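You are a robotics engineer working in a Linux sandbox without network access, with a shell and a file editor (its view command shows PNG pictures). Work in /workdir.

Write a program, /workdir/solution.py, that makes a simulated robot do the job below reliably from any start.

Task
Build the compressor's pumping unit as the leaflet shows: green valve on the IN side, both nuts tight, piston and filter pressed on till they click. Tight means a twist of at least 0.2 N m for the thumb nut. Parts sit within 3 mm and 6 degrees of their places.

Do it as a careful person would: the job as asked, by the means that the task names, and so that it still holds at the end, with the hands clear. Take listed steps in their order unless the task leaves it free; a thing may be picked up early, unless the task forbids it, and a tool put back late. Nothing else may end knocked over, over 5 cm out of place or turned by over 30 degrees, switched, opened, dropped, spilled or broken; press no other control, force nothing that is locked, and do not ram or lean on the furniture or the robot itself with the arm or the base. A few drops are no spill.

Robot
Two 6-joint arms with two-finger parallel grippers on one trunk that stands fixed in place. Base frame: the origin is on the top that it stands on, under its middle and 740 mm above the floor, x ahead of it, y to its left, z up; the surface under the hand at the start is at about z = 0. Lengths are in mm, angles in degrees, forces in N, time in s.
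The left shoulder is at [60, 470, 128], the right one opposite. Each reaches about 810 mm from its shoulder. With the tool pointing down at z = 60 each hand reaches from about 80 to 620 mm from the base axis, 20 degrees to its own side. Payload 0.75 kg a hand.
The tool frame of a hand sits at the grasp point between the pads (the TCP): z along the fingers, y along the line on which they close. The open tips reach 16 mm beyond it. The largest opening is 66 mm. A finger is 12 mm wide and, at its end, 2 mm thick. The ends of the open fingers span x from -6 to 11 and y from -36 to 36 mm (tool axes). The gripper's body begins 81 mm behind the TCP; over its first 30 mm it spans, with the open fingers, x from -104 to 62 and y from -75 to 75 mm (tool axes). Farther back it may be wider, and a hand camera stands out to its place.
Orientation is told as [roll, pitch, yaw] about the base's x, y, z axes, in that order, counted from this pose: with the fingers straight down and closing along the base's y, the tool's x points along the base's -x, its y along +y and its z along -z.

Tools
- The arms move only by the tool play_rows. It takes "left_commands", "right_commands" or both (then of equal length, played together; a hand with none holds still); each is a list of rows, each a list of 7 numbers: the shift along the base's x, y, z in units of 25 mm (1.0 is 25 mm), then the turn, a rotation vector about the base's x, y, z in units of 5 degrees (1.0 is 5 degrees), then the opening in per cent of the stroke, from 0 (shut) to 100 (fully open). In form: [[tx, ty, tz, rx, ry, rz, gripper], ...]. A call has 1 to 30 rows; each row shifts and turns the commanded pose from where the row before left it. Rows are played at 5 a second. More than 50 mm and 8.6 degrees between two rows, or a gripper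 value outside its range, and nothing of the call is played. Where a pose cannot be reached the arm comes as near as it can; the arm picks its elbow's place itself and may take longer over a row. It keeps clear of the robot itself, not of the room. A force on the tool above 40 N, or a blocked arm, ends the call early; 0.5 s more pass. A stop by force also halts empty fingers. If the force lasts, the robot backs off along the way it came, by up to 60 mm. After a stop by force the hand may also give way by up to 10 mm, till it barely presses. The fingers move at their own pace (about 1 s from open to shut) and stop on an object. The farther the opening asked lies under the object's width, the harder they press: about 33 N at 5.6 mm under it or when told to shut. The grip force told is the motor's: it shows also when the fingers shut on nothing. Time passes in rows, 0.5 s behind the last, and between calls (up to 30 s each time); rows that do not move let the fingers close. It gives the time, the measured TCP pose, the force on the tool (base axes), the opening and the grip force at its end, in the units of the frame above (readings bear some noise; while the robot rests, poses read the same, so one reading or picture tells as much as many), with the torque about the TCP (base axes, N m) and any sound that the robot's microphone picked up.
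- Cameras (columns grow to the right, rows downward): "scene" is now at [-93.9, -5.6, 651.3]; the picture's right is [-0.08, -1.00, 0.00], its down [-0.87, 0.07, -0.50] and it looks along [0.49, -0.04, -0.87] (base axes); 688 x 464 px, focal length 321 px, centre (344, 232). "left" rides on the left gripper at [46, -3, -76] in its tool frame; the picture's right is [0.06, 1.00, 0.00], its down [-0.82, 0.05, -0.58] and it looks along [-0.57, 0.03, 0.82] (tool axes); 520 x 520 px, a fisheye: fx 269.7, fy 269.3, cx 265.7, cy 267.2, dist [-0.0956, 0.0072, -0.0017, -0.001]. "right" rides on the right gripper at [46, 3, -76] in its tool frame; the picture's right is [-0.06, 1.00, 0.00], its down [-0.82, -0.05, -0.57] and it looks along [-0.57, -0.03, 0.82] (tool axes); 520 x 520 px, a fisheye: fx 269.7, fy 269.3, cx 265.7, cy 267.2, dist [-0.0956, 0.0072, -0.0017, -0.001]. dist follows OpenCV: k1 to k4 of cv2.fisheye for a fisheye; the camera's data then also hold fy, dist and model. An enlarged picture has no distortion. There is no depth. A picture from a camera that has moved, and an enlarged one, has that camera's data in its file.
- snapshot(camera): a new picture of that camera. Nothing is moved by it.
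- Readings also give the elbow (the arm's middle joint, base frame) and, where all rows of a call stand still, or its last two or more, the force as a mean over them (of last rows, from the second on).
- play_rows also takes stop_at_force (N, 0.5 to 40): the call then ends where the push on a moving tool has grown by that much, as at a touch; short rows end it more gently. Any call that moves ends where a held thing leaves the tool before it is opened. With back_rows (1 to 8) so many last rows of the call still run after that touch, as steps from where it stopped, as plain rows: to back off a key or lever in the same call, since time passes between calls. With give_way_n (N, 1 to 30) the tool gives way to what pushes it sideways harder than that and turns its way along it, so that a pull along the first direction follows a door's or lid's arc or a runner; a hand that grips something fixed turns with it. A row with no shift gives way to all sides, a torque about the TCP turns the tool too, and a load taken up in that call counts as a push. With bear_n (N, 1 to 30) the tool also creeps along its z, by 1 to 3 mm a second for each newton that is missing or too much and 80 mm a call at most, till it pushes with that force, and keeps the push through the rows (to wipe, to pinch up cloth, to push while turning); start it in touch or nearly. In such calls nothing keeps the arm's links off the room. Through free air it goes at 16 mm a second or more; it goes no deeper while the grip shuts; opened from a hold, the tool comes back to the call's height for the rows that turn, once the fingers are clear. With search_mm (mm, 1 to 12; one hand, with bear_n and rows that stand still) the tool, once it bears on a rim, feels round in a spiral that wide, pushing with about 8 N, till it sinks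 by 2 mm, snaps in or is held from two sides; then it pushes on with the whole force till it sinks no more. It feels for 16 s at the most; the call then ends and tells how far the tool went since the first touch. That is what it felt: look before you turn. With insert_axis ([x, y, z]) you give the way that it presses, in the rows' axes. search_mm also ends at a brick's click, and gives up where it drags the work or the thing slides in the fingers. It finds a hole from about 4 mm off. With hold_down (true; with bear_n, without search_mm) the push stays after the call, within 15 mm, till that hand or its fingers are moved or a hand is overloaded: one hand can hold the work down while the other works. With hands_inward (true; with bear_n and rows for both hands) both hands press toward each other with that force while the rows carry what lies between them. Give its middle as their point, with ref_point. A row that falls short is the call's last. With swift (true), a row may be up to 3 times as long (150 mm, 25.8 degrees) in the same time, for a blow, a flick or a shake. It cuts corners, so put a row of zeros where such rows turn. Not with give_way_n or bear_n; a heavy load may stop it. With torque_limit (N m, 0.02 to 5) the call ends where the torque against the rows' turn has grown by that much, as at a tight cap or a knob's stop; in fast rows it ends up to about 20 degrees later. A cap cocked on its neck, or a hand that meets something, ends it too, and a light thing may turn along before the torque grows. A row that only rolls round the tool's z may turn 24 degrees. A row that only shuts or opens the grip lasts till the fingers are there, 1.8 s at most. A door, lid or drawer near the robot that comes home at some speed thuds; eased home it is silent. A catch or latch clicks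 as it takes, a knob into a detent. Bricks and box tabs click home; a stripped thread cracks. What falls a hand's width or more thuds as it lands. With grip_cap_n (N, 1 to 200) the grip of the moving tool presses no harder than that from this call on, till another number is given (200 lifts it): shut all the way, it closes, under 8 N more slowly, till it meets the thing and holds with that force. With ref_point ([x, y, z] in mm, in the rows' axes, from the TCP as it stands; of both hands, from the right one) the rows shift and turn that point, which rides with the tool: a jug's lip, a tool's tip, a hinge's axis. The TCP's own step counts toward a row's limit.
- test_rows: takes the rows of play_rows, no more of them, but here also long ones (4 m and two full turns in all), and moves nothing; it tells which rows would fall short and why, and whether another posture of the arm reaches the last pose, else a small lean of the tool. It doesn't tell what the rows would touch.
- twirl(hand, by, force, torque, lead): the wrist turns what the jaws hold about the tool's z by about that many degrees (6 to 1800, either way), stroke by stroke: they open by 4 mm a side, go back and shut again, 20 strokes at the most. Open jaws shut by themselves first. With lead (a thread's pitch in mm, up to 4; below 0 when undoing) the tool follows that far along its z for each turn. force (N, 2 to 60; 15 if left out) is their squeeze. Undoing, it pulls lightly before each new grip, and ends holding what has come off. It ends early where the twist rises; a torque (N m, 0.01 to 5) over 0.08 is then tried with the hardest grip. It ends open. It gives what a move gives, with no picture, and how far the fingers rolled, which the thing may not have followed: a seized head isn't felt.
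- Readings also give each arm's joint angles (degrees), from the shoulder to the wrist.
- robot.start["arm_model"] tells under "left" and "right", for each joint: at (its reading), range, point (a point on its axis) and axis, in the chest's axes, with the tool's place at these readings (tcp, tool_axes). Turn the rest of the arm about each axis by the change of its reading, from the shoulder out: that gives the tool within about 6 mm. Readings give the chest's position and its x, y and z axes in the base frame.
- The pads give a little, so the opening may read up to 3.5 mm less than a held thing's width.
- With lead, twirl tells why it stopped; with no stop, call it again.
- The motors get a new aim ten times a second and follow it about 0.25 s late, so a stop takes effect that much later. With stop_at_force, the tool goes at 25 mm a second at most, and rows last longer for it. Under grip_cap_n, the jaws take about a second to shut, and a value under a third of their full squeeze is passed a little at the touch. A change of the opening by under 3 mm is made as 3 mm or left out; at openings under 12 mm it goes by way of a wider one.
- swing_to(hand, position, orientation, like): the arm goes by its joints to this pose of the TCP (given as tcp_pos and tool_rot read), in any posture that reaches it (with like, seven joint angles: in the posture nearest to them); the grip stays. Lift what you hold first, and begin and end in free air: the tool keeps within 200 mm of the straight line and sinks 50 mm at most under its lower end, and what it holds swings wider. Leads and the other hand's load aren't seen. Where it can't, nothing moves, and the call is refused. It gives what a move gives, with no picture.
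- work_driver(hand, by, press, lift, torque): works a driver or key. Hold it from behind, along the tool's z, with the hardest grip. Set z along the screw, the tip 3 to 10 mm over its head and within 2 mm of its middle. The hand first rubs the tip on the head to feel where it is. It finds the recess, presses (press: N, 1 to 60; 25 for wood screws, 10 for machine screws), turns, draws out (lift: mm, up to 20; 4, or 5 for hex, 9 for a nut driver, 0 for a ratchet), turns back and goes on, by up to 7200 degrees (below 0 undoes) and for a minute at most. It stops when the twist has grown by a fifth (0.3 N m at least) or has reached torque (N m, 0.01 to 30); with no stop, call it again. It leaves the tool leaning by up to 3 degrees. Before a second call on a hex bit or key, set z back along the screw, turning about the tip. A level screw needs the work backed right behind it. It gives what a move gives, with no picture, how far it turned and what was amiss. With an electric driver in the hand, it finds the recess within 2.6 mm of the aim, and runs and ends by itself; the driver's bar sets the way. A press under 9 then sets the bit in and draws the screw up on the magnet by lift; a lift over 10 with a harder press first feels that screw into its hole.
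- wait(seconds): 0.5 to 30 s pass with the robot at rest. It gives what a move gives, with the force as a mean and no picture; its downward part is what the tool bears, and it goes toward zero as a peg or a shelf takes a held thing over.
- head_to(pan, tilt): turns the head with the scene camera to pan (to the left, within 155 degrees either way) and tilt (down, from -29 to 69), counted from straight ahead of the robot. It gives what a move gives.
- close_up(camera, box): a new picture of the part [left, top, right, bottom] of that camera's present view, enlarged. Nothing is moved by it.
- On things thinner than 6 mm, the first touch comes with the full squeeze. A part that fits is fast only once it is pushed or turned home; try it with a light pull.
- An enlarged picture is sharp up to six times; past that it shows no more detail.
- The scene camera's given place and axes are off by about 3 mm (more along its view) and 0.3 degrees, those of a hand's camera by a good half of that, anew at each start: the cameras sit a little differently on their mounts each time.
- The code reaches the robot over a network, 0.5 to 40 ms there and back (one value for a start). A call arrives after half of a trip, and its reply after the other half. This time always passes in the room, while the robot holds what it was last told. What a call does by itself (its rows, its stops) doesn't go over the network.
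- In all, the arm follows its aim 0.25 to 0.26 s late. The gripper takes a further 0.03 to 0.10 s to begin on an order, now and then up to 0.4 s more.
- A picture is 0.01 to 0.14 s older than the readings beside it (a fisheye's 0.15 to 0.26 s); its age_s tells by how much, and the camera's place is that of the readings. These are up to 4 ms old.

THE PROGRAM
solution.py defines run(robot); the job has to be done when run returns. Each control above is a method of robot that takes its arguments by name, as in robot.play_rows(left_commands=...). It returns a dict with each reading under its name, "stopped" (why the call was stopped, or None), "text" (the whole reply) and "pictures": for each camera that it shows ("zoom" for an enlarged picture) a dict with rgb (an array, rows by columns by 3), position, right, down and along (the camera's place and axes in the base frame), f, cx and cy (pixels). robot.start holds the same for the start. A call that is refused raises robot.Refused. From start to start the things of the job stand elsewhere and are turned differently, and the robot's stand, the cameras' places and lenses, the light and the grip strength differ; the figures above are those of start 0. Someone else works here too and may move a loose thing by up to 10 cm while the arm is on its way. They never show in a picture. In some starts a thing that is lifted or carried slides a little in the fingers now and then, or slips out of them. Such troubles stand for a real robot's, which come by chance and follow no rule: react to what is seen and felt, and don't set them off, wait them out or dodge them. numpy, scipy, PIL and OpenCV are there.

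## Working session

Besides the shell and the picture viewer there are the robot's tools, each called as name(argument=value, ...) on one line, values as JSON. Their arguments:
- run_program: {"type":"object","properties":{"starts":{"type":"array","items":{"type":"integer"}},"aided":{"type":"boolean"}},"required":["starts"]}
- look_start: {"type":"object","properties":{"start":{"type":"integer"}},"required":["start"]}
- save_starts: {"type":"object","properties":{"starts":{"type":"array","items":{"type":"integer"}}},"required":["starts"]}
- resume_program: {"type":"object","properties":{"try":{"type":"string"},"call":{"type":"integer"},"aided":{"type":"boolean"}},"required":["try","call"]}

Start 0 reads:
clock: 0.0
left_tcp_pos: [344.5, 76.1, 233.7]
left_tool_rot: [0.8, 0.6, -0.3]
left_ft_force: [0.8, -0.4, -0.2]
left_ft_torque: [0.02, 0.04, 0.02]
left_opening: 66.1
left_grip_force: 0.1
left_joint angles: [54.2, 29.2, 0.0, 46.8, 0.0, 105.0, 53.9]
left_elbow: [175.8, 309.0, 361.0]
right_tcp_pos: [290.0, -201.1, 269.0]
right_tool_rot: [-0.6, 0.6, 0.3]
right_ft_force: [0.8, 0.4, -0.4]
right_ft_torque: [0.0, 0.01, 0.01]
right_opening: 66.1
right_grip_force: 0.2
right_joint angles: [49.4, 0.0, 0.0, 82.2, 0.1, 98.7, 49.1]
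right_elbow: [99.0, -425.0, 428.0]
chest position: [0.1, 0.1, 128.0]
chest axes: [[1.0, 0.0, 0.0], [0.0, 1.0, 0.0], [0.0, 0.0, 1.0]]
head pan, tilt: [-4.8, 60.3]
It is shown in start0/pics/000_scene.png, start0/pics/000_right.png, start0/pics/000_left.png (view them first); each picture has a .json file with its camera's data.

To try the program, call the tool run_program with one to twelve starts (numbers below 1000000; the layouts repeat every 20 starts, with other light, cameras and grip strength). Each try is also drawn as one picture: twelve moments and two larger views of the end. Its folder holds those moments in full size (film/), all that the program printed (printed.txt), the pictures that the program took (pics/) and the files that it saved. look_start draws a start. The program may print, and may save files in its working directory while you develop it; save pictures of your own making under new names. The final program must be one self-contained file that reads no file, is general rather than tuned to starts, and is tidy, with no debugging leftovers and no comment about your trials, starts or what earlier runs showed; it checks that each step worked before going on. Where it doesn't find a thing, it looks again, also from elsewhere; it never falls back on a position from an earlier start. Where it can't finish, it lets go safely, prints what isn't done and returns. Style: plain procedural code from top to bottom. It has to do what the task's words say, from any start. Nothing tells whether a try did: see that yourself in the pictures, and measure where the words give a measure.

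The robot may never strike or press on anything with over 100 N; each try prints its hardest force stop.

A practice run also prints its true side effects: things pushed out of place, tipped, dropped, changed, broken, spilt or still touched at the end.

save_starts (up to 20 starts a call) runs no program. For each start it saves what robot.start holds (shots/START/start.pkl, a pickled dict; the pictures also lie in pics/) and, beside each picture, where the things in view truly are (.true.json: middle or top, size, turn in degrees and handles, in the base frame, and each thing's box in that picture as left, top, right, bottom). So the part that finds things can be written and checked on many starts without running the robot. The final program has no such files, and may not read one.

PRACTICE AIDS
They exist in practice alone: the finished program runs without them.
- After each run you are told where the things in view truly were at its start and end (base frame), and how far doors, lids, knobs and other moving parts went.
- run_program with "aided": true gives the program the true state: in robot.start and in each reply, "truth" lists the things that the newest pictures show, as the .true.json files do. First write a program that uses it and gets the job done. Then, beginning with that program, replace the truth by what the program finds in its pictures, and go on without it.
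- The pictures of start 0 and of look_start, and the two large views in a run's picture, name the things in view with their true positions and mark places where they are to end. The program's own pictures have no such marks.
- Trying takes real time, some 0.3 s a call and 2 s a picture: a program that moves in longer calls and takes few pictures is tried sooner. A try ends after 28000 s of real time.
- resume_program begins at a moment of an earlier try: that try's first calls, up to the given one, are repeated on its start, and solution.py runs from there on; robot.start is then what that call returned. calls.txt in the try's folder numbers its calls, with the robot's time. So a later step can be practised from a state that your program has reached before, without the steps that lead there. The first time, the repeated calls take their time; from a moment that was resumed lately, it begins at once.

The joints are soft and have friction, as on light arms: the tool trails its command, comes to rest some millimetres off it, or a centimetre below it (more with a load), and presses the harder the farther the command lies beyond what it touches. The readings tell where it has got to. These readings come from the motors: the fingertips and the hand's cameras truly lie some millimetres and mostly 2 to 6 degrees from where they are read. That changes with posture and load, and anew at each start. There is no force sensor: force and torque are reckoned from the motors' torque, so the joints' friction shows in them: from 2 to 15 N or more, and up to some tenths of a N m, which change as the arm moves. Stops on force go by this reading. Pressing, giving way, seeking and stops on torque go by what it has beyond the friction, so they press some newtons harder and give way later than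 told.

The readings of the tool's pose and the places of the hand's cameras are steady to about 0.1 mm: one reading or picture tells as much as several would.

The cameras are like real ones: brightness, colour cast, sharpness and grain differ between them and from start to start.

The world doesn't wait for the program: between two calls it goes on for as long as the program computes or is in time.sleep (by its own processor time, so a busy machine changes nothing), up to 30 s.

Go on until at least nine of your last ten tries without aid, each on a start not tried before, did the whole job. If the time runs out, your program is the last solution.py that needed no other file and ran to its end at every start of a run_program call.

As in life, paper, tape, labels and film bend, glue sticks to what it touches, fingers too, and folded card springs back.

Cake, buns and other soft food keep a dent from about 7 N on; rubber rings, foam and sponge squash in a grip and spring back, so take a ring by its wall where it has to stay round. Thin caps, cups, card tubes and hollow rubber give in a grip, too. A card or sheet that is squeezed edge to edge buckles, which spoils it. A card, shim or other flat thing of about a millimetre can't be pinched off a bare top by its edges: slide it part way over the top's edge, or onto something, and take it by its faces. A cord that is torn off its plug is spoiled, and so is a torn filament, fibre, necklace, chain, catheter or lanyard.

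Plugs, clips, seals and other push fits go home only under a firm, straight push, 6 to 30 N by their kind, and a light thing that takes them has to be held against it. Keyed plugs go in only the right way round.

```bash
cd /workdir; ls -laR . | head -50; cat start0/pics/*.json; nproc; free -g; python3 -c "import cv2, numpy, scipy; print(cv2.__version__, numpy.__version__, scipy.__version__)"; pip list 2>/dev/null
```

```text
.:
total 16
drwxr-xr-x  4 agent agent 4096 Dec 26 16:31 .
drwxr-xr-x 22 root  root  4096 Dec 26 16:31 ..
drwxr-xr-x  2 agent agent 4096 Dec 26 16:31 pics
drwxr-xr-x  3 agent agent 4096 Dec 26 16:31 start0

./pics:
total 8
drwxr-xr-x 2 agent agent 4096 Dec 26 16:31 .
drwxr-xr-x 4 agent agent 4096 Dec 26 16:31 ..

./start0:
total 12
drwxr-xr-x 3 agent agent 4096 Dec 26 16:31 .
drwxr-xr-x 4 agent agent 4096 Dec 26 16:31 ..
drwxr-xr-x 2 agent agent 4096 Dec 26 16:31 pics

./start0/pics:
total 1272
drwxr-xr-x 2 agent agent   4096 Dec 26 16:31 .
drwxr-xr-x 3 agent agent   4096 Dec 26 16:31 ..
-rw-r--r-- 1 agent agent    270 Jan  1  1970 000_left.json
-rw-r--r-- 1 agent agent 385422 Jan  1  1970 000_left.png
-rw-r--r-- 1 agent agent    274 Jan  1  1970 000_right.json
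-rw-r--r-- 1 agent agent 326848 Jan  1  1970 000_right.png
-rw-r--r-- 1 agent agent    194 Jan  1  1970 000_scene.json
-rw-r--r-- 1 agent agent 564267 Jan  1  1970 000_scene.png
{"position": [298.8, 71.6, 309.4], "right": [-0.056, 0.9983, 0.0151], "down": [0.8237, 0.0375, 0.5659], "along": [0.5644, 0.0441, -0.8244], "f": 269.7, "cx": 265.7, "cy": 267.2, "fy": 269.3, "dist": [-0.0956, 0.0072, -0.0017, -0.001], "model": "fisheye", "age_s": 0.162}{"position": [243.9, -197.4, 345.7], "right": [0.0545, 0.9984, -0.0107], "down": [0.8241, -0.0388, 0.5651], "along": [0.5638, -0.0397, -0.825], "f": 269.7, "cx": 265.7, "cy": 267.2, "fy": 269.3, "dist": [-0.0956, 0.0072, -0.0017, -0.001], "model": "fisheye", "age_s": 0.233}{"position": [-93.9, -5.6, 651.3], "right": [-0.084, -0.9965, 0.0], "down": [-0.8652, 0.0729, -0.4961], "along": [0.4944, -0.0417, -0.8682], "f": 321.1, "cx": 344.0, "cy": 232.0, "age_s": 0.024}2
               total        used        free      shared  buff/cache   available
Mem:               3           0           3           0           0           3
Swap:              0           0           0
4.12.0 2.3.5 1.16.1
```

View /workdir/start0/pics/000_scene.png

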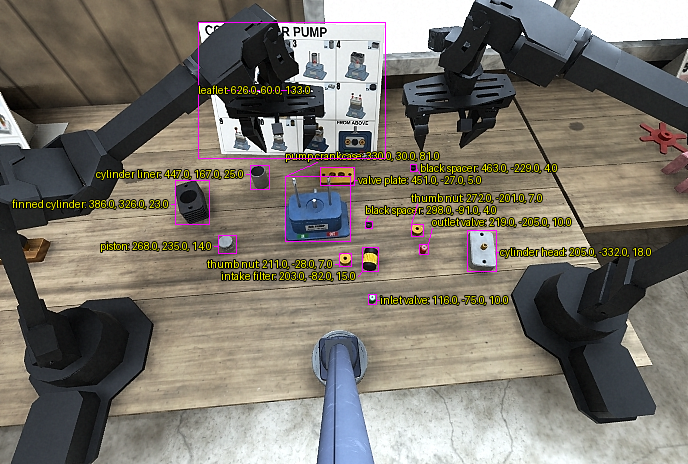

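View /workdir/start0/pics/000_left.png

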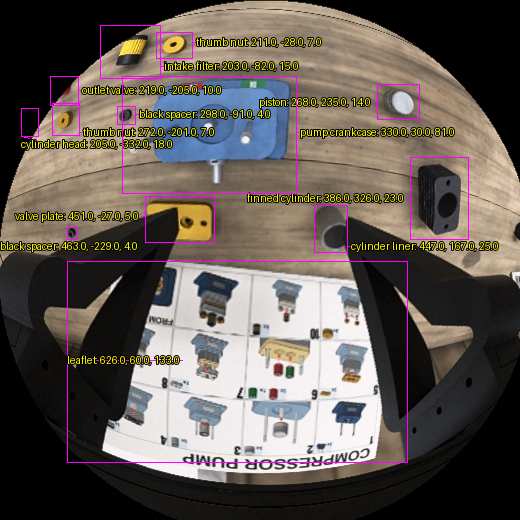

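View /workdir/start0/pics/000_right.png

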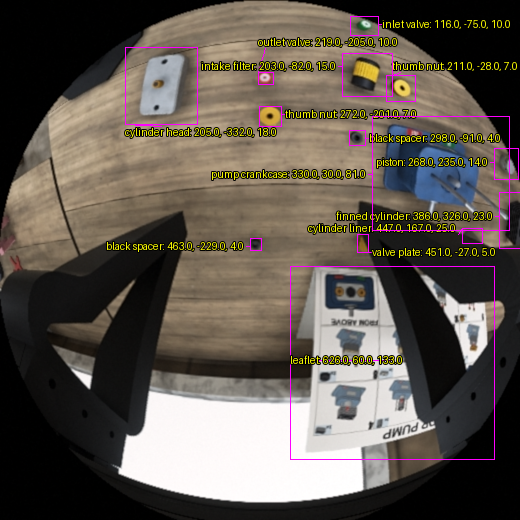

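save_starts(starts=[0,1,2,3,4,5,6,7,8,9,10,11,12,13,14,15,16,17,18,19])

```text
shots/0: start.pkl, pics/000_scene.true.json, pics/000_right.true.json, pics/000_left.true.json
shots/1: start.pkl, pics/000_scene.true.json, pics/000_right.true.json, pics/000_left.true.json
shots/2: start.pkl, pics/000_scene.true.json, pics/000_right.true.json, pics/000_left.true.json
shots/3: start.pkl, pics/000_scene.true.json, pics/000_right.true.json, pics/000_left.true.json
shots/4: start.pkl, pics/000_scene.true.json, pics/000_right.true.json, pics/000_left.true.json
shots/5: start.pkl, pics/000_scene.true.json, pics/000_right.true.json, pics/000_left.true.json
shots/6: start.pkl, pics/000_scene.true.json, pics/000_right.true.json, pics/000_left.true.json
shots/7: start.pkl, pics/000_scene.true.json, pics/000_right.true.json, pics/000_left.true.json
shots/8: start.pkl, pics/000_scene.true.json, pics/000_right.true.json, pics/000_left.true.json
shots/9: start.pkl, pics/000_scene.true.json, pics/000_right.true.json, pics/000_left.true.json
shots/10: start.pkl, pics/000_scene.true.json, pics/000_right.true.json, pics/000_left.true.json
shots/11: start.pkl, pics/000_scene.true.json, pics/000_right.true.json, pics/000_left.true.json
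shots/12: start.pkl, pics/000_scene.true.json, pics/000_right.true.json, pics/000_left.true.json
shots/13: start.pkl, pics/000_scene.true.json, pics/000_right.true.json, pics/000_left.true.json
shots/14: start.pkl, pics/000_scene.true.json, pics/000_right.true.json, pics/000_left.true.json
shots/15: start.pkl, pics/000_scene.true.json, pics/000_right.true.json, pics/000_left.true.json
shots/16: start.pkl, pics/000_scene.true.json, pics/000_right.true.json, pics/000_left.true.json
shots/17: start.pkl, pics/000_scene.true.json, pics/000_right.true.json, pics/000_left.true.json
shots/18: start.pkl, pics/000_scene.true.json, pics/000_right.true.json, pics/000_left.true.json
shots/19: start.pkl, pics/000_scene.true.json, pics/000_right.true.json, pics/000_left.true.json
```

```bash
cd /workdir; ls -R shots/0; cat shots/0/pics/000_scene.true.json; echo; python3 -c "
import pickle
s=pickle.load(open('shots/0/start.pkl','rb'))
for k,v in s.items():
    if k=='pictures':
        for c,p in v.items(): print(c,{a:(b if a!='rgb' else b.shape) for a,b in p.items()})
    else: print(k,repr(v))
"
```

```text
shots/0:
pics
start.pkl

shots/0/pics:
000_left.json
000_left.png
000_left.true.json
000_right.json
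000_right.png
000_right.true.json
000_scene.json
000_scene.png
000_scene.true.json
{"time_s": 0.0, "things": [{"name": "cylinder liner", "centre": [447.0, 167.0, 25.0], "size": [38.0, 38.0, 50.0], "yaw": 58.0, "tilt": 0, "foot_top_z": [0.0, 50.0], "box": [250, 165, 269, 189]}, {"name": "finned cylinder", "centre": [386.0, 326.0, 23.0], "size": [88.0, 52.0, 46.0], "yaw": 18.0, "tilt": 0, "foot_top_z": [0.0, 46.0], "box": [175, 180, 209, 224]}, {"name": "valve plate", "centre": [451.0, -27.0, 5.0], "size": [88.0, 52.0, 10.0], "yaw": -94.0, "tilt": 0, "foot_top_z": [0.0, 10.0], "box": [320, 167, 354, 185]}, {"name": "inlet valve", "centre": [116.0, -75.0, 10.0], "size": [16.0, 16.0, 20.0], "yaw": 42.0, "tilt": 0, "foot_top_z": [0.0, 20.0], "box": [368, 294, 376, 304]}, {"name": "outlet valve", "centre": [219.0, -205.0, 10.0], "size": [16.0, 16.0, 20.0], "yaw": -43.0, "tilt": 0, "foot_top_z": [0.0, 20.0], "box": [419, 244, 428, 254]}, {"name": "cylinder head", "centre": [205.0, -332.0, 18.0], "size": [88.0, 52.0, 36.0], "yaw": -13.0, "tilt": 0, "foot_top_z": [0.0, 36.0], "box": [467, 230, 496, 271]}, {"name": "black spacer", "centre": [298.0, -91.0, 4.0], "size": [16.0, 16.0, 8.0], "yaw": -96.0, "tilt": 0, "foot_top_z": [0.0, 8.0], "box": [365, 221, 372, 228]}, {"name": "black spacer", "centre": [463.0, -229.0, 4.0], "size": [16.0, 16.0, 8.0], "yaw": -155.0, "tilt": 0, "foot_top_z": [0.0, 8.0], "box": [410, 164, 416, 171]}, {"name": "piston", "centre": [268.0, 235.0, 14.0], "size": [31.0, 31.0, 28.0], "yaw": 77.0, "tilt": 0, "foot_top_z": [0.0, 28.0], "box": [218, 235, 236, 253]}, {"name": "thumb nut", "centre": [272.0, -201.0, 7.0], "size": [26.0, 26.0, 13.0], "yaw": 159.0, "tilt": 0, "foot_top_z": [0.0, 13.0], "box": [411, 224, 423, 236]}, {"name": "thumb nut", "centre": [211.0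, -28.0, 7.0], "size": [26.0, 26.0, 13.0], "yaw": -103.0, "tilt": 0, "foot_top_z": [0.0, 13.0], "box": [339, 253, 351, 266]}, {"name": "intake filter", "centre": [203.0, -82.0, 15.0], "size": [31.0, 31.0, 44.0], "yaw": -14.0, "tilt": 89, "foot_top_z": [0.0, 31.0], "box": [362, 247, 378, 271]}, {"name": "pump crankcase", "centre": [330.0, 30.0, 81.0], "size": [150.0, 120.0, 162.0], "yaw": -90.0, "tilt": 0, "foot_top_z": [0.0, 162.0], "box": [285, 176, 350, 241]}, {"name": "leaflet", "centre": [626.0, 60.0, 133.0], "size": [420.0, 193.0, 265.0], "yaw": -97.0, "tilt": 0, "foot_top_z": [0.0, 265.0], "box": [198, 22, 385, 158]}]}
stopped None
text 'clock: 0.0\nleft_tcp_pos: [344.5, 76.1, 233.7]\nleft_tool_rot: [0.8, 0.6, -0.3]\nleft_ft_force: [0.8, -0.4, -0.2]\nleft_ft_torque: [0.02, 0.04, 0.02]\nleft_opening: 66.1\nleft_grip_force: 0.1\nleft_joint angles: [54.2, 29.2, 0.0, 46.8, 0.0, 105.0, 53.9]\nleft_elbow: [175.8, 309.0, 361.0]\nright_tcp_pos: [290.0, -201.1, 269.0]\nright_tool_rot: [-0.6, 0.6, 0.3]\nright_ft_force: [0.8, 0.4, -0.4]\nright_ft_torque: [0.0, 0.01, 0.01]\nright_opening: 66.1\nright_grip_force: 0.2\nright_joint angles: [49.4, 0.0, 0.0, 82.2, 0.1, 98.7, 49.1]\nright_elbow: [99.0, -425.0, 428.0]\nchest position: [0.1, 0.1, 128.0]\nchest axes: [[1.0, 0.0, 0.0], [0.0, 1.0, 0.0], [0.0, 0.0, 1.0]]\nhead pan, tilt: [-4.8, 60.3]'
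clock 0.0
left_tcp_pos [344.5, 76.1, 233.7]
left_tool_rot [0.8, 0.6, -0.3]
left_ft_force [0.8, -0.4, -0.2]
left_ft_torque [0.02, 0.04, 0.02]
left_opening 66.1
left_grip_force 0.1
left_joint angles [54.2, 29.2, 0.0, 46.8, 0.0, 105.0, 53.9]
left_elbow [175.8, 309.0, 361.0]
right_tcp_pos [290.0, -201.1, 269.0]
right_tool_rot [-0.6, 0.6, 0.3]
right_ft_force [0.8, 0.4, -0.4]
right_ft_torque [0.0, 0.01, 0.01]
right_opening 66.1
right_grip_force 0.2
right_joint angles [49.4, 0.0, 0.0, 82.2, 0.1, 98.7, 49.1]
right_elbow [99.0, -425.0, 428.0]
chest position [0.1, 0.1, 128.0]
chest axes [[1.0, 0.0, 0.0], [0.0, 1.0, 0.0], [0.0, 0.0, 1.0]]
head pan, tilt [-4.8, 60.3]
scene {'position': array([-93.9,  -5.6, 651.3]), 'right': array([-0.084 , -0.9965,  0.    ]), 'down': array([-0.8652,  0.0729, -0.4961]), 'along': array([ 0.4944, -0.0417, -0.8682]), 'f': 321.1, 'cx': 344.0, 'cy': 232.0, 'age_s': 0.024, 'rgb': (464, 688, 3)}
right {'position': array([ 243.9, -197.4,  345.7]), 'right': array([ 0.0545,  0.9984, -0.0107]), 'down': array([ 0.8241, -0.0388,  0.5651]), 'along': array([ 0.5638, -0.0397, -0.825 ]), 'f': 269.7, 'cx': 265.7, 'cy': 267.2, 'fy': 269.3, 'dist': array([-0.0956,  0.0072, -0.0017, -0.001 ]), 'model': 'fisheye', 'age_s': 0.233, 'rgb': (520, 520, 3)}
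left {'position': array([298.8,  71.6, 309.4]), 'right': array([-0.056 ,  0.9983,  0.0151]), 'down': array([0.8237, 0.0375, 0.5659]), 'along': array([ 0.5644,  0.0441, -0.8244]), 'f': 269.7, 'cx': 265.7, 'cy': 267.2, 'fy': 269.3, 'dist': array([-0.0956,  0.0072, -0.0017, -0.001 ]), 'model': 'fisheye', 'age_s': 0.162, 'rgb': (520, 520, 3)}
arm_model {'left': {'at': [54.17, 29.23, 0.0, 46.8, 0.04, 104.99, 53.87], 'range': [[-175.0, 175.0], [-104.0, 70.0], [0.0, 0.0], [2.0, 178.0], [-175.0, 175.0], [-105.0, 126.0], [-175.0, 175.0]], 'point': [[60.0, 470.0, -48.0], [60.0, 470.0, 0.0], [60.0, 470.0, 0.0], [176.2, 309.1, 232.8], [289.8, 151.7, 281.0], [346.6, 73.1, 305.2], [345.5, 74.5, 200.4]], 'axis': [[0.0, 0.0, -1.0], [0.8107, 0.5854, 0.0], [0.0, 0.0, 0.0], [0.8107, 0.5854, 0.0], [-0.5681, 0.7868, -0.2414], [0.8108, 0.5853, -0.0007], [0.011, -0.0141, 0.9998]], 'slides': [False, False, False, False, False, False, False], 'tcp': [344.5, 75.9, 105.5], 'tool_axes': [[-0.9999, 0.0045, 0.0103], [0.0047, 0.9999, 0.014], [-0.0102, 0.0141, -0.9998]]}, 'right': {'at': [49.39, 0.01, 0.0, 82.19, 0.13, 98.69, 49.1], 'range': [[-175.0, 175.0], [-104.0, 70.0], [0.0, 0.0], [2.0, 178.0], [-175.0, 175.0], [-105.0, 126.0], [-175.0, 175.0]], 'point': [[60.0, -470.0, -48.0], [60.0, -470.0, 0.0], [60.0, -470.0, 0.0], [98.8, -424.7, 300.0], [227.8, -274.3, 327.2], [292.3, -199.1, 340.7], [291.1, -200.2, 236.0]], 'axis': [[0.0, 0.0, 1.0], [-0.7591, 0.651, 0.0], [0.0, 0.0, 0.0], [-0.7591, 0.651, 0.0], [0.6449, 0.7521, 0.1357], [-0.7593, 0.6507, 0.0023], [-0.0119, -0.0104, -0.9999]], 'slides': [False, False, False, False, False, False, False], 'tcp': [290.0, -201.2, 141.0], 'tool_axes': [[-0.9999, -0.0045, 0.0111], [-0.0046, 0.9999, -0.0103], [-0.0111, -0.0104, -0.9999]]}}
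```

```bash
cd /workdir; python3 -c "
from PIL import Image
import numpy as np
for k in range(2):
    W=Image.new('RGB',(1376+0,464*2))
    for i in range(4):
        im=Image.open(f'shots/{k*4+i+1}/pics/000_scene.png')
        W.paste(im,((i%2)*688,(i//2)*464))
    W.save(f'/tmp/m{k}.png')
"
```

```text
(no output)
```

View /tmp/m0.png

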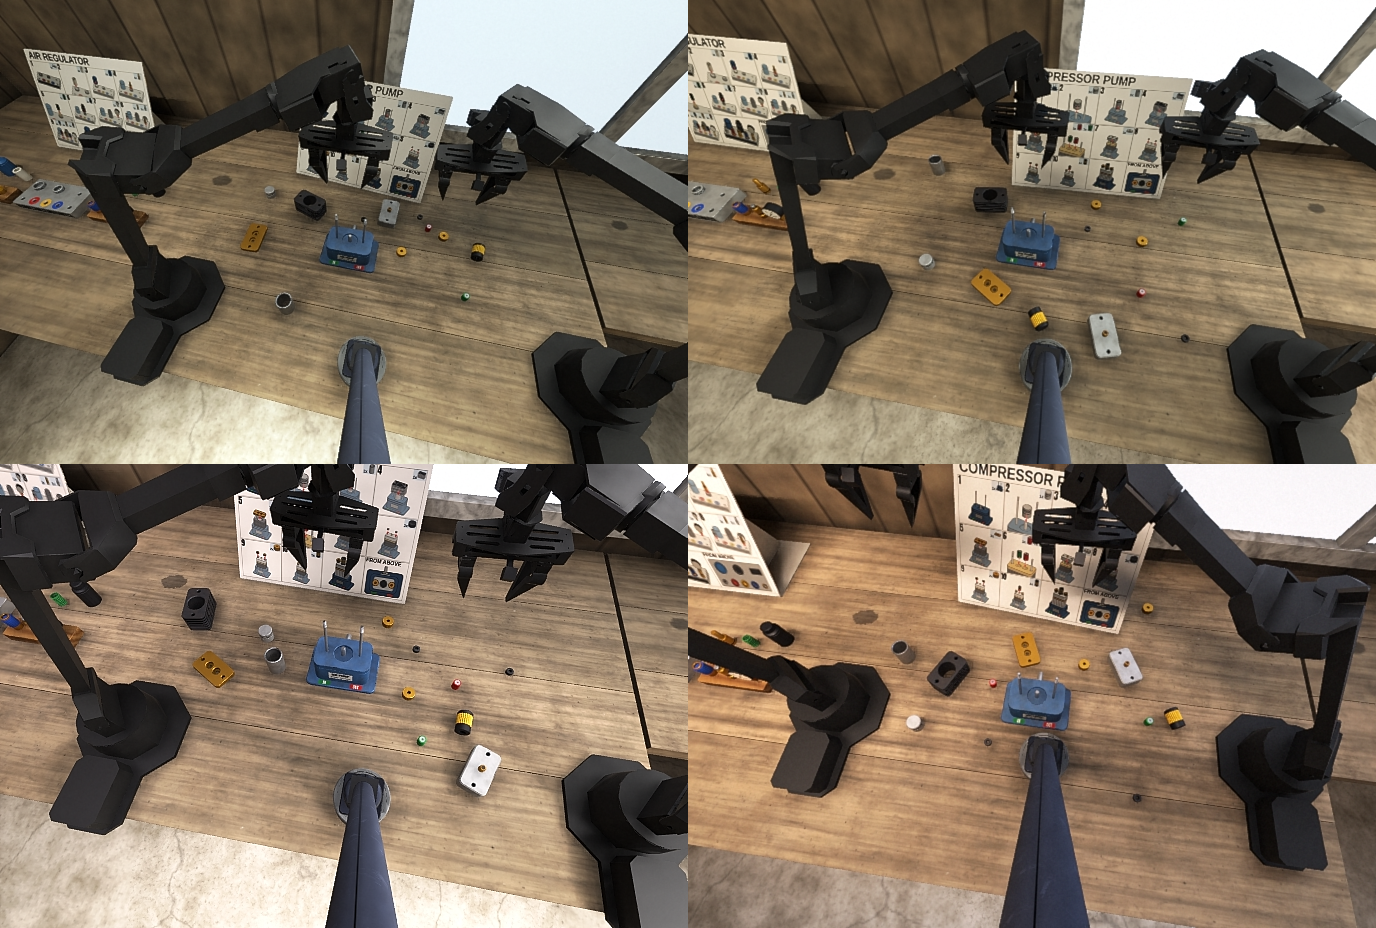

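```bash
cd /workdir; python3 -c "
import json,pickle
for s in range(20):
    T={}
    for c in ['scene','left','right']:
        for t in json.load(open(f'shots/{s}/pics/000_{c}.true.json'))['things']:
            T[(t['name'],tuple(t['centre']))]=t
    st=pickle.load(open(f'shots/{s}/start.pkl','rb'))
    sh={'cylinder liner':'L','finned cylinder':'F','valve plate':'P','inlet valve':'vi','outlet valve':'vo','cylinder head':'H','black spacer':'s','piston':'pi','thumb nut':'n','intake filter':'fi','pump crankcase':'C','leaflet':'lf'}
    out=[]
    for k in sorted(T,key=lambda k:list(sh).index(k[0]) if k[0] in sh else 99):
        t=T[k]; n=sh.get(t['name'],t['name'])
        out.append('%s(%d,%d%s)'%(n,t['centre'][0],t['centre'][1],(',%d'%t['yaw']) if n in('F','P','H','fi','C') else '')+('T%d'%t['tilt'] if t['tilt'] and n!='fi' else ''))
    print(s,' '.join(out))
    print('    cam',st['pictures']['scene']['position'],st['pictures']['scene']['f'],st['head pan, tilt'],st['chest position'],st['arm_model']['left']['point'][0],st['arm_model']['right']['point'][0])
"
cat > solution.py <<'E'
import numpy as np
from PIL import Image
def run(robot):
    r=robot.play_rows(left_commands=[[0,1,0.2,0,0,0,100]]*12,right_commands=[[0,-0.6,0.2,0,0,0,100]]*12)
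    print(r['text']); print(r.keys())
    r=robot.snapshot(camera='scene')
    print(r['text'])
    for b in ([195,18,390,162],[200,36,295,100],[290,36,385,100],[200,90,295,160],[290,90,385,160],[275,165,360,245],[165,160,275,260],[335,215,435,310],[450,220,520,280]):
        r=robot.close_up(camera='scene',box=b)
        print({k:(v if k!='rgb' else v.shape) for k,v in r['pictures']['zoom'].items()})
    print(r['text'])
E
```

```text
0 L(447,167) F(386,326,18) P(451,-27,-94) vi(116,-75) vo(219,-205) H(205,-332,-13) s(298,-91) s(463,-229) pi(268,235) n(272,-201) n(211,-28) fi(203,-82,-14) C(330,30,-90) lf(626,60)
    cam [-93.9  -5.6 651.3] 321.1 [-4.8, 60.3] [0.1, 0.1, 128.0] [60.0, 470.0, -48.0] [60.0, -470.0, -48.0]
1 L(87,198) F(393,225,-110) P(258,354,2) vi(202,-225) vo(391,-127) H(420,-8,176) s(432,-102) s(387,61) pi(423,367) n(298,-59) n(374,-171) fi(337,-260,168) C(280,80,-90) lf(605,98)
    cam [-90.7  15.  656.2] 271.5 [12.2, 56.1] [0.1, 0.0, 127.9] [60.0, 470.0, -48.0] [60.0, -470.0, -48.0]
2 L(488,392) F(390,205,-82) P(153,148,59) vi(413,-306) vo(193,-193) H(83,-112,-165) s(108,-285) s(352,-62) pi(185,313) n(433,-79) n(334,-200) fi(94,28,36) C(280,80,-90) lf(574,-41)
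    cam [-91.4  11.2 654.7] 297.6 [9.3, 57.3] [0.0, 0.0, 128.0] [60.0, 470.0, -48.0] [60.0, -470.0, -48.0]
3 L(251,226) F(359,438,-170) P(219,361,59) vi(132,-100) vo(269,-163) H(91,-210,157) s(325,-279) s(348,-73) pi(325,269) n(232,-66) n(410,-1) fi(183,-180,172) C(280,80,-90) lf(576,172)
    cam [-99.5  10.6 646.6] 336.1 [9.9, 64.4] [-0.0, -0.2, 128.3] [60.0, 470.0, -48.0] [60.0, -470.0, -48.0]
4 L(201,357) F(162,238,-25) P(259,74,-157) vi(114,-220) vo(157,137) H(240,-163,26) s(22,123) s(-49,-198) pi(39,286) n(236,-69) n(420,-219) fi(128,-274,-156) C(130,30,-90) lf(452,52)
    cam [-104.6    7.6  642.2] 295.3 [7.8, 68.8] [0.1, 0.0, 128.1] [60.0, 470.0, -48.0] [60.0, -470.0, -48.0]
5 L(84,192) F(353,26,176) P(454,257,-150) vi(155,96) vo(140,-107) H(17,-120,-13) s(354,-191) s(296,-399) pi(265,327) n(313,-209) n(359,-288) fi(70,-241,99) C(230,-20,-90) lf(540,-36)
    cam [-95.9   3.8 649.2] 332.1 [3.4, 62.0] [0.0, 0.1, 127.9] [60.0, 470.0, -48.0] [60.0, -470.0, -48.0]
6 L(308,386) F(330,199,-54) P(85,236,-8) vi(270,-282) vo(372,-167) H(477,-306,90) s(172,-308) s(308,-121) pi(261,101) n(328,-329) n(323,-188) fi(352,-78,2) C(230,-20,-90) lf(520,-11) regulator bonnet(305,620) pressure gauge(190,623)
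    cam [-100.3    1.5  645.1] 343.1 [1.5, 65.8] [-0.0, 0.1, 127.9] [60.0, 470.0, -48.0] [60.0, -470.0, -48.0]
7 L(283,336) F(353,245,165) P(402,113,-64) vi(146,16) vo(186,29) H(242,-171,-23) s(332,-201) s(438,-122) pi(263,224) n(326,-344) n(439,-43) fi(11,-180,76) C(280,-20,-90) lf(587,100)
    cam [-95.2   7.9 650.2] 278.3 [7.0, 61.2] [0.1, 0.1, 128.1] [60.0, 470.0, -48.0] [60.0, -470.0, -48.0]
8 L(236,152) F(427,205,-116) P(334,245,-100) vi(272,-154) vo(510,65) H(391,-176,-92) s(321,-158) s(238,-36) pi(493,308) n(149,-69) n(340,-354) fi(440,106,-121) C(330,30,-90) lf(652,-26)
    cam [-91.9   3.5 653.1] 339.3 [2.9, 58.6] [0.0, 0.1, 128.2] [60.0, 470.0, -48.0] [60.0, -470.0, -48.0]
9 L(191,205) F(290,317,162) P(335,82,78) vi(317,-127) vo(379,-138) H(197,-460,-85) s(482,-245) s(271,-169) pi(157,-190) n(95,-124) n(321,-440) fi(238,-214,0) C(230,-70,-90) lf(521,15)
    cam [-90.  -11.7 656.2] 352.3 [-9.4, 56.1] [0.0, 0.0, 128.0] [60.0, 470.0, -48.0] [60.0, -470.0, -48.0]
10 L(256,205) F(319,16,-163) P(172,132,-1) vi(394,-170) vo(301,-344) H(428,-409,-176) s(205,-461) s(408,-12) pi(44,187) n(173,-391) n(304,-404) fi(112,-70,-50) regulator bonnet(305,520) pressure gauge(190,523) valve plunger(280,650) wooden stand(190,575)
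    cam [-97.7  -9.7 648.2] 306.4 [-8.8, 63.0] [-0.0, -0.0, 127.9] [60.0, 470.0, -48.0] [60.0, -470.0, -48.0]
11 L(142,114) F(464,52,95) P(425,331,81) vi(337,-331) vo(354,197) H(146,-101,-177) s(458,154) s(362,-142) pi(309,320) n(247,-207) n(388,-244) fi(268,-93,163) C(330,30,-90) lf(666,52)
    cam [-94.6 -14.3 651.9] 275.2 [-12.4, 59.7] [0.1, 0.1, 128.2] [60.0, 470.0, -48.0] [60.0, -470.0, -48.0]
12 L(340,179) F(34,152,146) P(306,14,-53) vi(72,-225) vo(236,-330) H(193,-175,82) s(312,-329) s(127,-271) pi(177,224) n(72,-37) n(42,-104) fi(315,-167,7) regulator bonnet(255,620) pressure gauge(140,623) valve plunger(230,750) wooden stand(140,675)
    cam [-100.4    6.3  645.4] 302.6 [6.1, 65.6] [-0.2, -0.1, 128.0] [60.0, 470.0, -48.0] [60.0, -470.0, -48.0]
13 L(411,257) F(332,213,87) P(218,304,-126) vi(231,-209) vo(392,3) H(184,-97,-174) s(174,-25) s(220,-342) pi(338,-118) n(381,-287) n(84,-187) fi(315,-183,29) C(280,30,-90) lf(604,18)
    cam [-93.9 -12.2 652.1] 289.0 [-10.5, 59.5] [-0.2, -0.0, 128.0] [60.0, 470.0, -48.0] [60.0, -470.0, -48.0]
14 L(472,249) F(356,258,-150) P(456,130,-79) vi(480,38) vo(293,-168) H(399,-288,164) s(133,-261) s(210,-160) pi(255,155) n(488,-33) n(295,-249) fi(460,-108,101) C(330,30,-90) lf(648,-26)
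    cam [-91.2   1.9 653.9] 329.6 [1.6, 58.1] [-0.1, -0.1, 127.9] [60.0, 470.0, -48.0] [60.0, -470.0, -48.0]
15 L(274,287) F(317,185,43) P(66,139,-50) vi(233,-250) vo(116,-248) H(351,-14,113) s(109,-85) s(330,-155) pi(215,176) n(114,37) n(324,-290) fi(250,-185,-100) C(230,30,-90) lf(550,-52)
    cam [-99.6   2.4 645.8] 290.2 [2.3, 65.2] [0.1, -0.1, 128.2] [60.0, 470.0, -48.0] [60.0, -470.0, -48.0]
16 L(323,9) F(251,224,-154) P(47,313,-65) vi(295,-266) vo(245,-187) H(179,-220,87) s(71,-181) s(267,-19) pi(157,229) n(151,-374) n(-48,-273) fi(2,-138,-78) C(180,-20,-90) regulator bonnet(255,620) pressure gauge(140,623) valve plunger(230,750)
    cam [-104.1    5.9  642.5] 267.0 [6.2, 68.5] [0.1, 0.2, 128.1] [60.0, 470.0, -48.0] [60.0, -470.0, -48.0]
17 L(117,104) F(266,470,118) P(258,303,-86) vi(460,16) vo(395,187) H(146,-122,23) s(387,29) s(427,-89) pi(362,471) n(138,-259) n(157,10) fi(361,-65,-20) C(280,80,-90) lf(601,153)
    cam [-96.7  10.4 644.8] 351.0 [9.4, 63.4] [0.0, -0.1, 127.8] [60.0, 470.0, -48.0] [60.0, -470.0, -48.0]
18 L(84,37) F(93,185,96) P(231,248,70) vi(254,0) vo(339,-258) H(236,-521,-145) s(391,-375) s(259,-430) pi(338,2) n(313,-301) n(351,-167) fi(174,-390,-48) regulator bonnet(305,520) pressure gauge(190,523) valve plunger(280,650) wooden stand(190,575)
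    cam [-107.8  -20.8  642.4] 296.1 [-21.8, 68.5] [0.0, 0.1, 127.9] [60.0, 470.0, -48.0] [60.0, -470.0, -48.0]
19 L(288,286) F(-16,222,-126) P(288,166,-61) vi(291,67) vo(333,-274) H(-6,-273,128) s(304,-88) s(438,-157) pi(119,233) n(269,-311) n(84,-90) fi(396,-241,69) C(180,-20,-90) lf(487,116)
    cam [-101.5   -5.4  644.3] 312.9 [-5.3, 66.6] [-0.0, 0.1, 128.0] [60.0, 470.0, -48.0] [60.0, -470.0, -48.0]
```

run_program(starts=[0], aided=true)

```text
start 0: the program ran to its end; ended at 3 s after 11 calls; force stops 0; side effects: none; picture: runs/002_start0/film.png
truly, at the start (base frame, mm): cylinder liner middle [447.0, 167.0, 25.0], turned 58.0 degrees; finned cylinder middle [386.0, 326.0, 23.0], turned 18.0 degrees; valve plate middle [451.0, -27.0, 5.0], turned -94.0 degrees; inlet valve middle [116.0, -75.0, 10.0], turned 42.0 degrees; outlet valve middle [219.0, -205.0, 10.0], turned -43.0 degrees; cylinder head middle [205.0, -332.0, 18.0], turned -13.0 degrees; black spacer middle [298.0, -91.0, 4.0], turned -96.0 degrees; black spacer middle [463.0, -229.0, 4.0], turned -155.0 degrees; piston middle [268.0, 235.0, 14.0], turned 77.0 degrees; thumb nut middle [272.0, -201.0, 7.0], turned 159.0 degrees; thumb nut middle [211.0, -28.0, 7.0], turned -103.0 degrees; intake filter middle [203.0, -82.0, 15.0], turned -14.0 degrees; pump crankcase middle [330.0, 30.0, 81.0], turned -90.0 degrees; leaflet middle [626.0, 60.0, 133.0], turned -97.0 degrees
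truly, at the end (base frame, mm): cylinder liner middle [447.0, 167.0, 25.0], turned 58.0 degrees; finned cylinder middle [386.0, 326.0, 23.0], turned 18.0 degrees; valve plate middle [451.0, -27.0, 5.0], turned -94.0 degrees; inlet valve middle [116.0, -75.0, 10.0], turned 42.0 degrees; outlet valve middle [219.0, -205.0, 10.0], turned -43.0 degrees; cylinder head middle [205.0, -332.0, 18.0], turned -13.0 degrees; black spacer middle [298.0, -91.0, 4.0], turned -96.0 degrees; black spacer middle [463.0, -229.0, 4.0], turned -155.0 degrees; piston middle [268.0, 235.0, 14.0], turned 77.0 degrees; thumb nut middle [272.0, -201.0, 7.0], turned 159.0 degrees; thumb nut middle [211.0, -28.0, 7.0], turned -103.0 degrees; intake filter middle [203.0, -82.0, 15.0], turned -14.0 degrees; pressure gauge middle [290.0, 673.0, 43.0], turned -90.0 degrees; regulator bonnet middle [405.0, 670.0, 32.0], turned -90.0 degrees; pump crankcase middle [330.0, 30.0, 81.0], turned -90.0 degrees
s allow a turn about the tool's z of", "right joints allow a turn about the tool's z of", 'chest position', 'chest axes', 'head pan, tilt', 'truth', 'pictures'])
taken
{'position': array([-93.9,  -5.6, 651.3]), 'right': array([-0.084 , -0.9965,  0.    ]), 'down': array([-0.8652,  0.0729, -0.4961]), 'along': array([ 0.4944, -0.0417, -0.8682]), 'f': 1034.5, 'cx': 509.9, 'cy': 689.6, 'age_s': 0.037, 'rgb': (464, 688, 3)}
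{'position': array([-93.9,  -5.6, 651.3]), 'right': array([-0.084 , -0.9965,  0.    ]), 'down': array([-0.8652,  0.0729, -0.4961]), 'along': array([ 0.4944, -0.0417, -0.8682]), 'f': 2325.2, 'cx': 1042.9, 'cy': 1419.7, 'age_s': 0.024, 'rgb': (464, 688, 3)}
{'position': array([-93.9,  -5.6, 651.3]), 'right': array([-0.084 , -0.9965,  0.    ]), 'down': array([-0.8652,  0.0729, -0.4961]), 'along': array([ 0.4944, -0.0417, -0.8682]), 'f': 2325.2, 'cx': 391.1, 'cy': 1419.7, 'age_s': 0.02, 'rgb': (464, 688, 3)}
{'position': array([-93.9,  -5.6, 651.3]), 'right': array([-0.084 , -0.9965,  0.    ]), 'down': array([-0.8652,  0.0729, -0.4961]), 'along': array([ 0.4944, -0.0417, -0.8682]), 'f': 2128.2, 'cx': 983.7, 'cy': 941.3, 'age_s': 0.03, 'rgb': (464, 688, 3)}
{'position': array([-93.9,  -5.6, 651.3]), 'right': array([-0.084 , -0.9965,  0.    ]), 'down': array([-0.8652,  0.0729, -0.4961]), 'along': array([ 0.4944, -0.0417, -0.8682]), 'f': 2128.2, 'cx': 387.1, 'cy': 941.3, 'age_s': 0.017, 'rgb': (464, 688, 3)}
{'position': array([-93.9,  -5.6, 651.3]), 'right': array([-0.084 , -0.9965,  0.    ]), 'down': array([-0.8652,  0.0729, -0.4961]), 'along': array([ 0.4944, -0.0417, -0.8682]), 'f': 1862.2, 'cx': 497.7, 'cy': 388.6, 'age_s': 0.037, 'rgb': (464, 688, 3)}
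{'position': array([-93.9,  -5.6, 651.3]), 'right': array([-0.084 , -0.9965,  0.    ]), 'down': array([-0.8652,  0.0729, -0.4961]), 'along': array([ 0.4944, -0.0417, -0.8682]), 'f': 1489.7, 'cx': 919.4, 'cy': 334.1, 'age_s': 0.024, 'rgb': (464, 688, 3)}
{'position': array([-93.9,  -5.6, 651.3]), 'right': array([-0.084 , -0.9965,  0.    ]), 'down': array([-0.8652,  0.0729, -0.4961]), 'along': array([ 0.4944, -0.0417, -0.8682]), 'f': 1568.1, 'cx': 143.7, 'cy': 83.0, 'age_s': 0.021, 'rgb': (464, 688, 3)}
{'position': array([-93.9,  -5.6, 651.3]), 'right': array([-0.084 , -0.9965,  0.    ]), 'down': array([-0.8652,  0.0729, -0.4961]), 'along': array([ 0.4944, -0.0417, -0.8682]), 'f': 2482.9, 'cx': -746.4, 'cy': 92.8, 'age_s': 0.031, 'rgb': (464, 688, 3)}
7.73 times; it has an f, cx and cy of its own
```

```bash
cd /workdir; ls runs/002_start0 runs/002_start0/pics; head -c 2500 runs/002_start0/printed.txt; cat runs/002_start0/calls.txt; python3 -c "
from PIL import Image
import glob
fs=sorted(glob.glob('runs/002_start0/pics/*zoom*.png'))
print(fs)
W=Image.new('RGB',(1376,464*2))
for i in range(4): W.paste(Image.open(fs[1+i]),((i%2)*688,(i//2)*464))
W.save('/tmp/a.png')
W=Image.new('RGB',(1376,464*2))
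for i in range(4): W.paste(Image.open(fs[5+i]),((i%2)*688,(i//2)*464))
W.save('/tmp/b.png')
"
```

```text
runs/002_start0:
calls.txt
film
film.png
pics
printed.txt
solution.py

runs/002_start0/pics:
000_left.json
000_left.png
000_right.json
000_right.png
000_scene.json
000_scene.png
002_scene.json
002_scene.png
003_zoom.json
003_zoom.png
004_zoom.json
004_zoom.png
005_zoom.json
005_zoom.png
006_zoom.json
006_zoom.png
007_zoom.json
007_zoom.png
008_zoom.json
008_zoom.png
009_zoom.json
009_zoom.png
010_zoom.json
010_zoom.png
011_zoom.json
011_zoom.png
clock: 3.0
left_tcp_pos: [347.8, 375.2, 298.7]
left_tool_rot: [0.0, 0.5, -0.2]
left_ft_force: [5.6, -2.5, 3.5]
left_ft_torque: [-0.06, -0.19, 0.0]
left_opening: 66.1
left_grip_force: 0.0
left_joint angles: [18.1, -9.0, 0.0, 86.5, 0.1, 103.0, 18.0]
left_elbow: [71.2, 466.0, 434.0]
right_tcp_pos: [292.1, -379.3, 327.4]
right_tool_rot: [-0.2, 1.3, 0.2]
right_ft_force: [1.7, 1.5, -1.9]
right_ft_torque: [0.05, -0.18, -0.05]
right_opening: 66.1
right_grip_force: 0.1
right_joint angles: [21.2, -17.0, 0.0, 88.7, 0.3, 109.7, 21.1]
right_elbow: [31.0, -480.9, 432.0]
left joints allow a turn about the tool's z of: [190.0, -150.0]
right joints allow a turn about the tool's z of: [150.0, -190.0]
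chest position: [0.1, 0.1, 128.0]
chest axes: [[1.0, 0.0, 0.0], [0.0, 1.0, 0.0], [0.0, 0.0, 1.0]]
head pan, tilt: [-4.8, 60.3]
dict_keys(['stopped', 'text', 'clock', 'left_tcp_pos', 'left_tool_rot', 'left_ft_force', 'left_ft_torque', 'left_opening', 'left_grip_force', 'left_joint angles', 'left_elbow', 'right_tcp_pos', 'right_tool_rot', 'right_ft_force', 'right_ft_torque', 'right_opening', 'right_grip_force', 'right_joint angles', 'right_elbow', "left joints allow a turn about the tool's z of", "right joints allow a turn about the tool's z of", 'chest position', 'chest axes', 'head pan, tilt', 'truth', 'pictures'])
taken
{'position': array([-93.9,  -5.6, 651.3]), 'right': array([-0.084 , -0.9965,  0.    ]), 'down': array([-0.8652,  0.0729, -0.4961]), 'along': array([ 0.4944, -0.0417, -0.8682]), 'f': 1034.5, 'cx': 509.9, 'cy': 689.6, 'age_s': 0.037, 'rgb': (464, 688, 3)}
{'position': array([-93.9,  -5.6, 651.3]), 'right': array([-0.084 , -0.9965,  0.    ]), 'down': array([-0.8652,  0.0729, -0.4961]), 'along': array([ 0.4944, -0.0417, -0.8682]), 'f': 2325.2, 'cx': 1042.9, 'cy': 1419.7, 'age_s': 0.024, 'rgb': (464, 688, 3)}
{'position': array([-93.9,  -5.6, 651.3]), 'right': array([-0.084 , -0.9965,  0.    ]), 'down': array([-0.8652,  0.0729, -0.4961]), 'along': array([ 0.4944, -0.0417, -0.8682]), 'f': 2325.2, 'cx': 391.1, 'cy': 1419.7, 'age_s': 0.02, 'rgb': (464, 688, 3)}
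{'position': array([-93.9,  -5.6, 651.3]), 'right': array([-0.084 , -0.9965,  0.    ]), 'down': array([-0.8652,  0.0729, -0.4961]), 'along': array([ 0.4944, -0.0417, -0.8682]), 'f': 2128.2, 'cx': 983.7, 'cy': 941.3, 'age_s': 0.03, 'rgb': (464, 688, 3)}
{'position': array([-93.9,  -5.6, 651.3]), 'right': array([-0.084 , -0.9965,  0.    ]), 'down': array([-0.8652,  0.0729, -0.4961]), 'along': array([ 0.4944, -0.041 3.0 s play_rows
2 3.0 s snapshot
3 3.0 s close_up
4 3.0 s close_up
5 3.0 s close_up
6 3.0 s close_up
7 3.0 s close_up
8 3.1 s close_up
9 3.1 s close_up
10 3.1 s close_up
11 3.1 s close_up
['runs/002_start0/pics/003_zoom.png', 'runs/002_start0/pics/004_zoom.png', 'runs/002_start0/pics/005_zoom.png', 'runs/002_start0/pics/006_zoom.png', 'runs/002_start0/pics/007_zoom.png', 'runs/002_start0/pics/008_zoom.png', 'runs/002_start0/pics/009_zoom.png', 'runs/002_start0/pics/010_zoom.png', 'runs/002_start0/pics/011_zoom.png']
```

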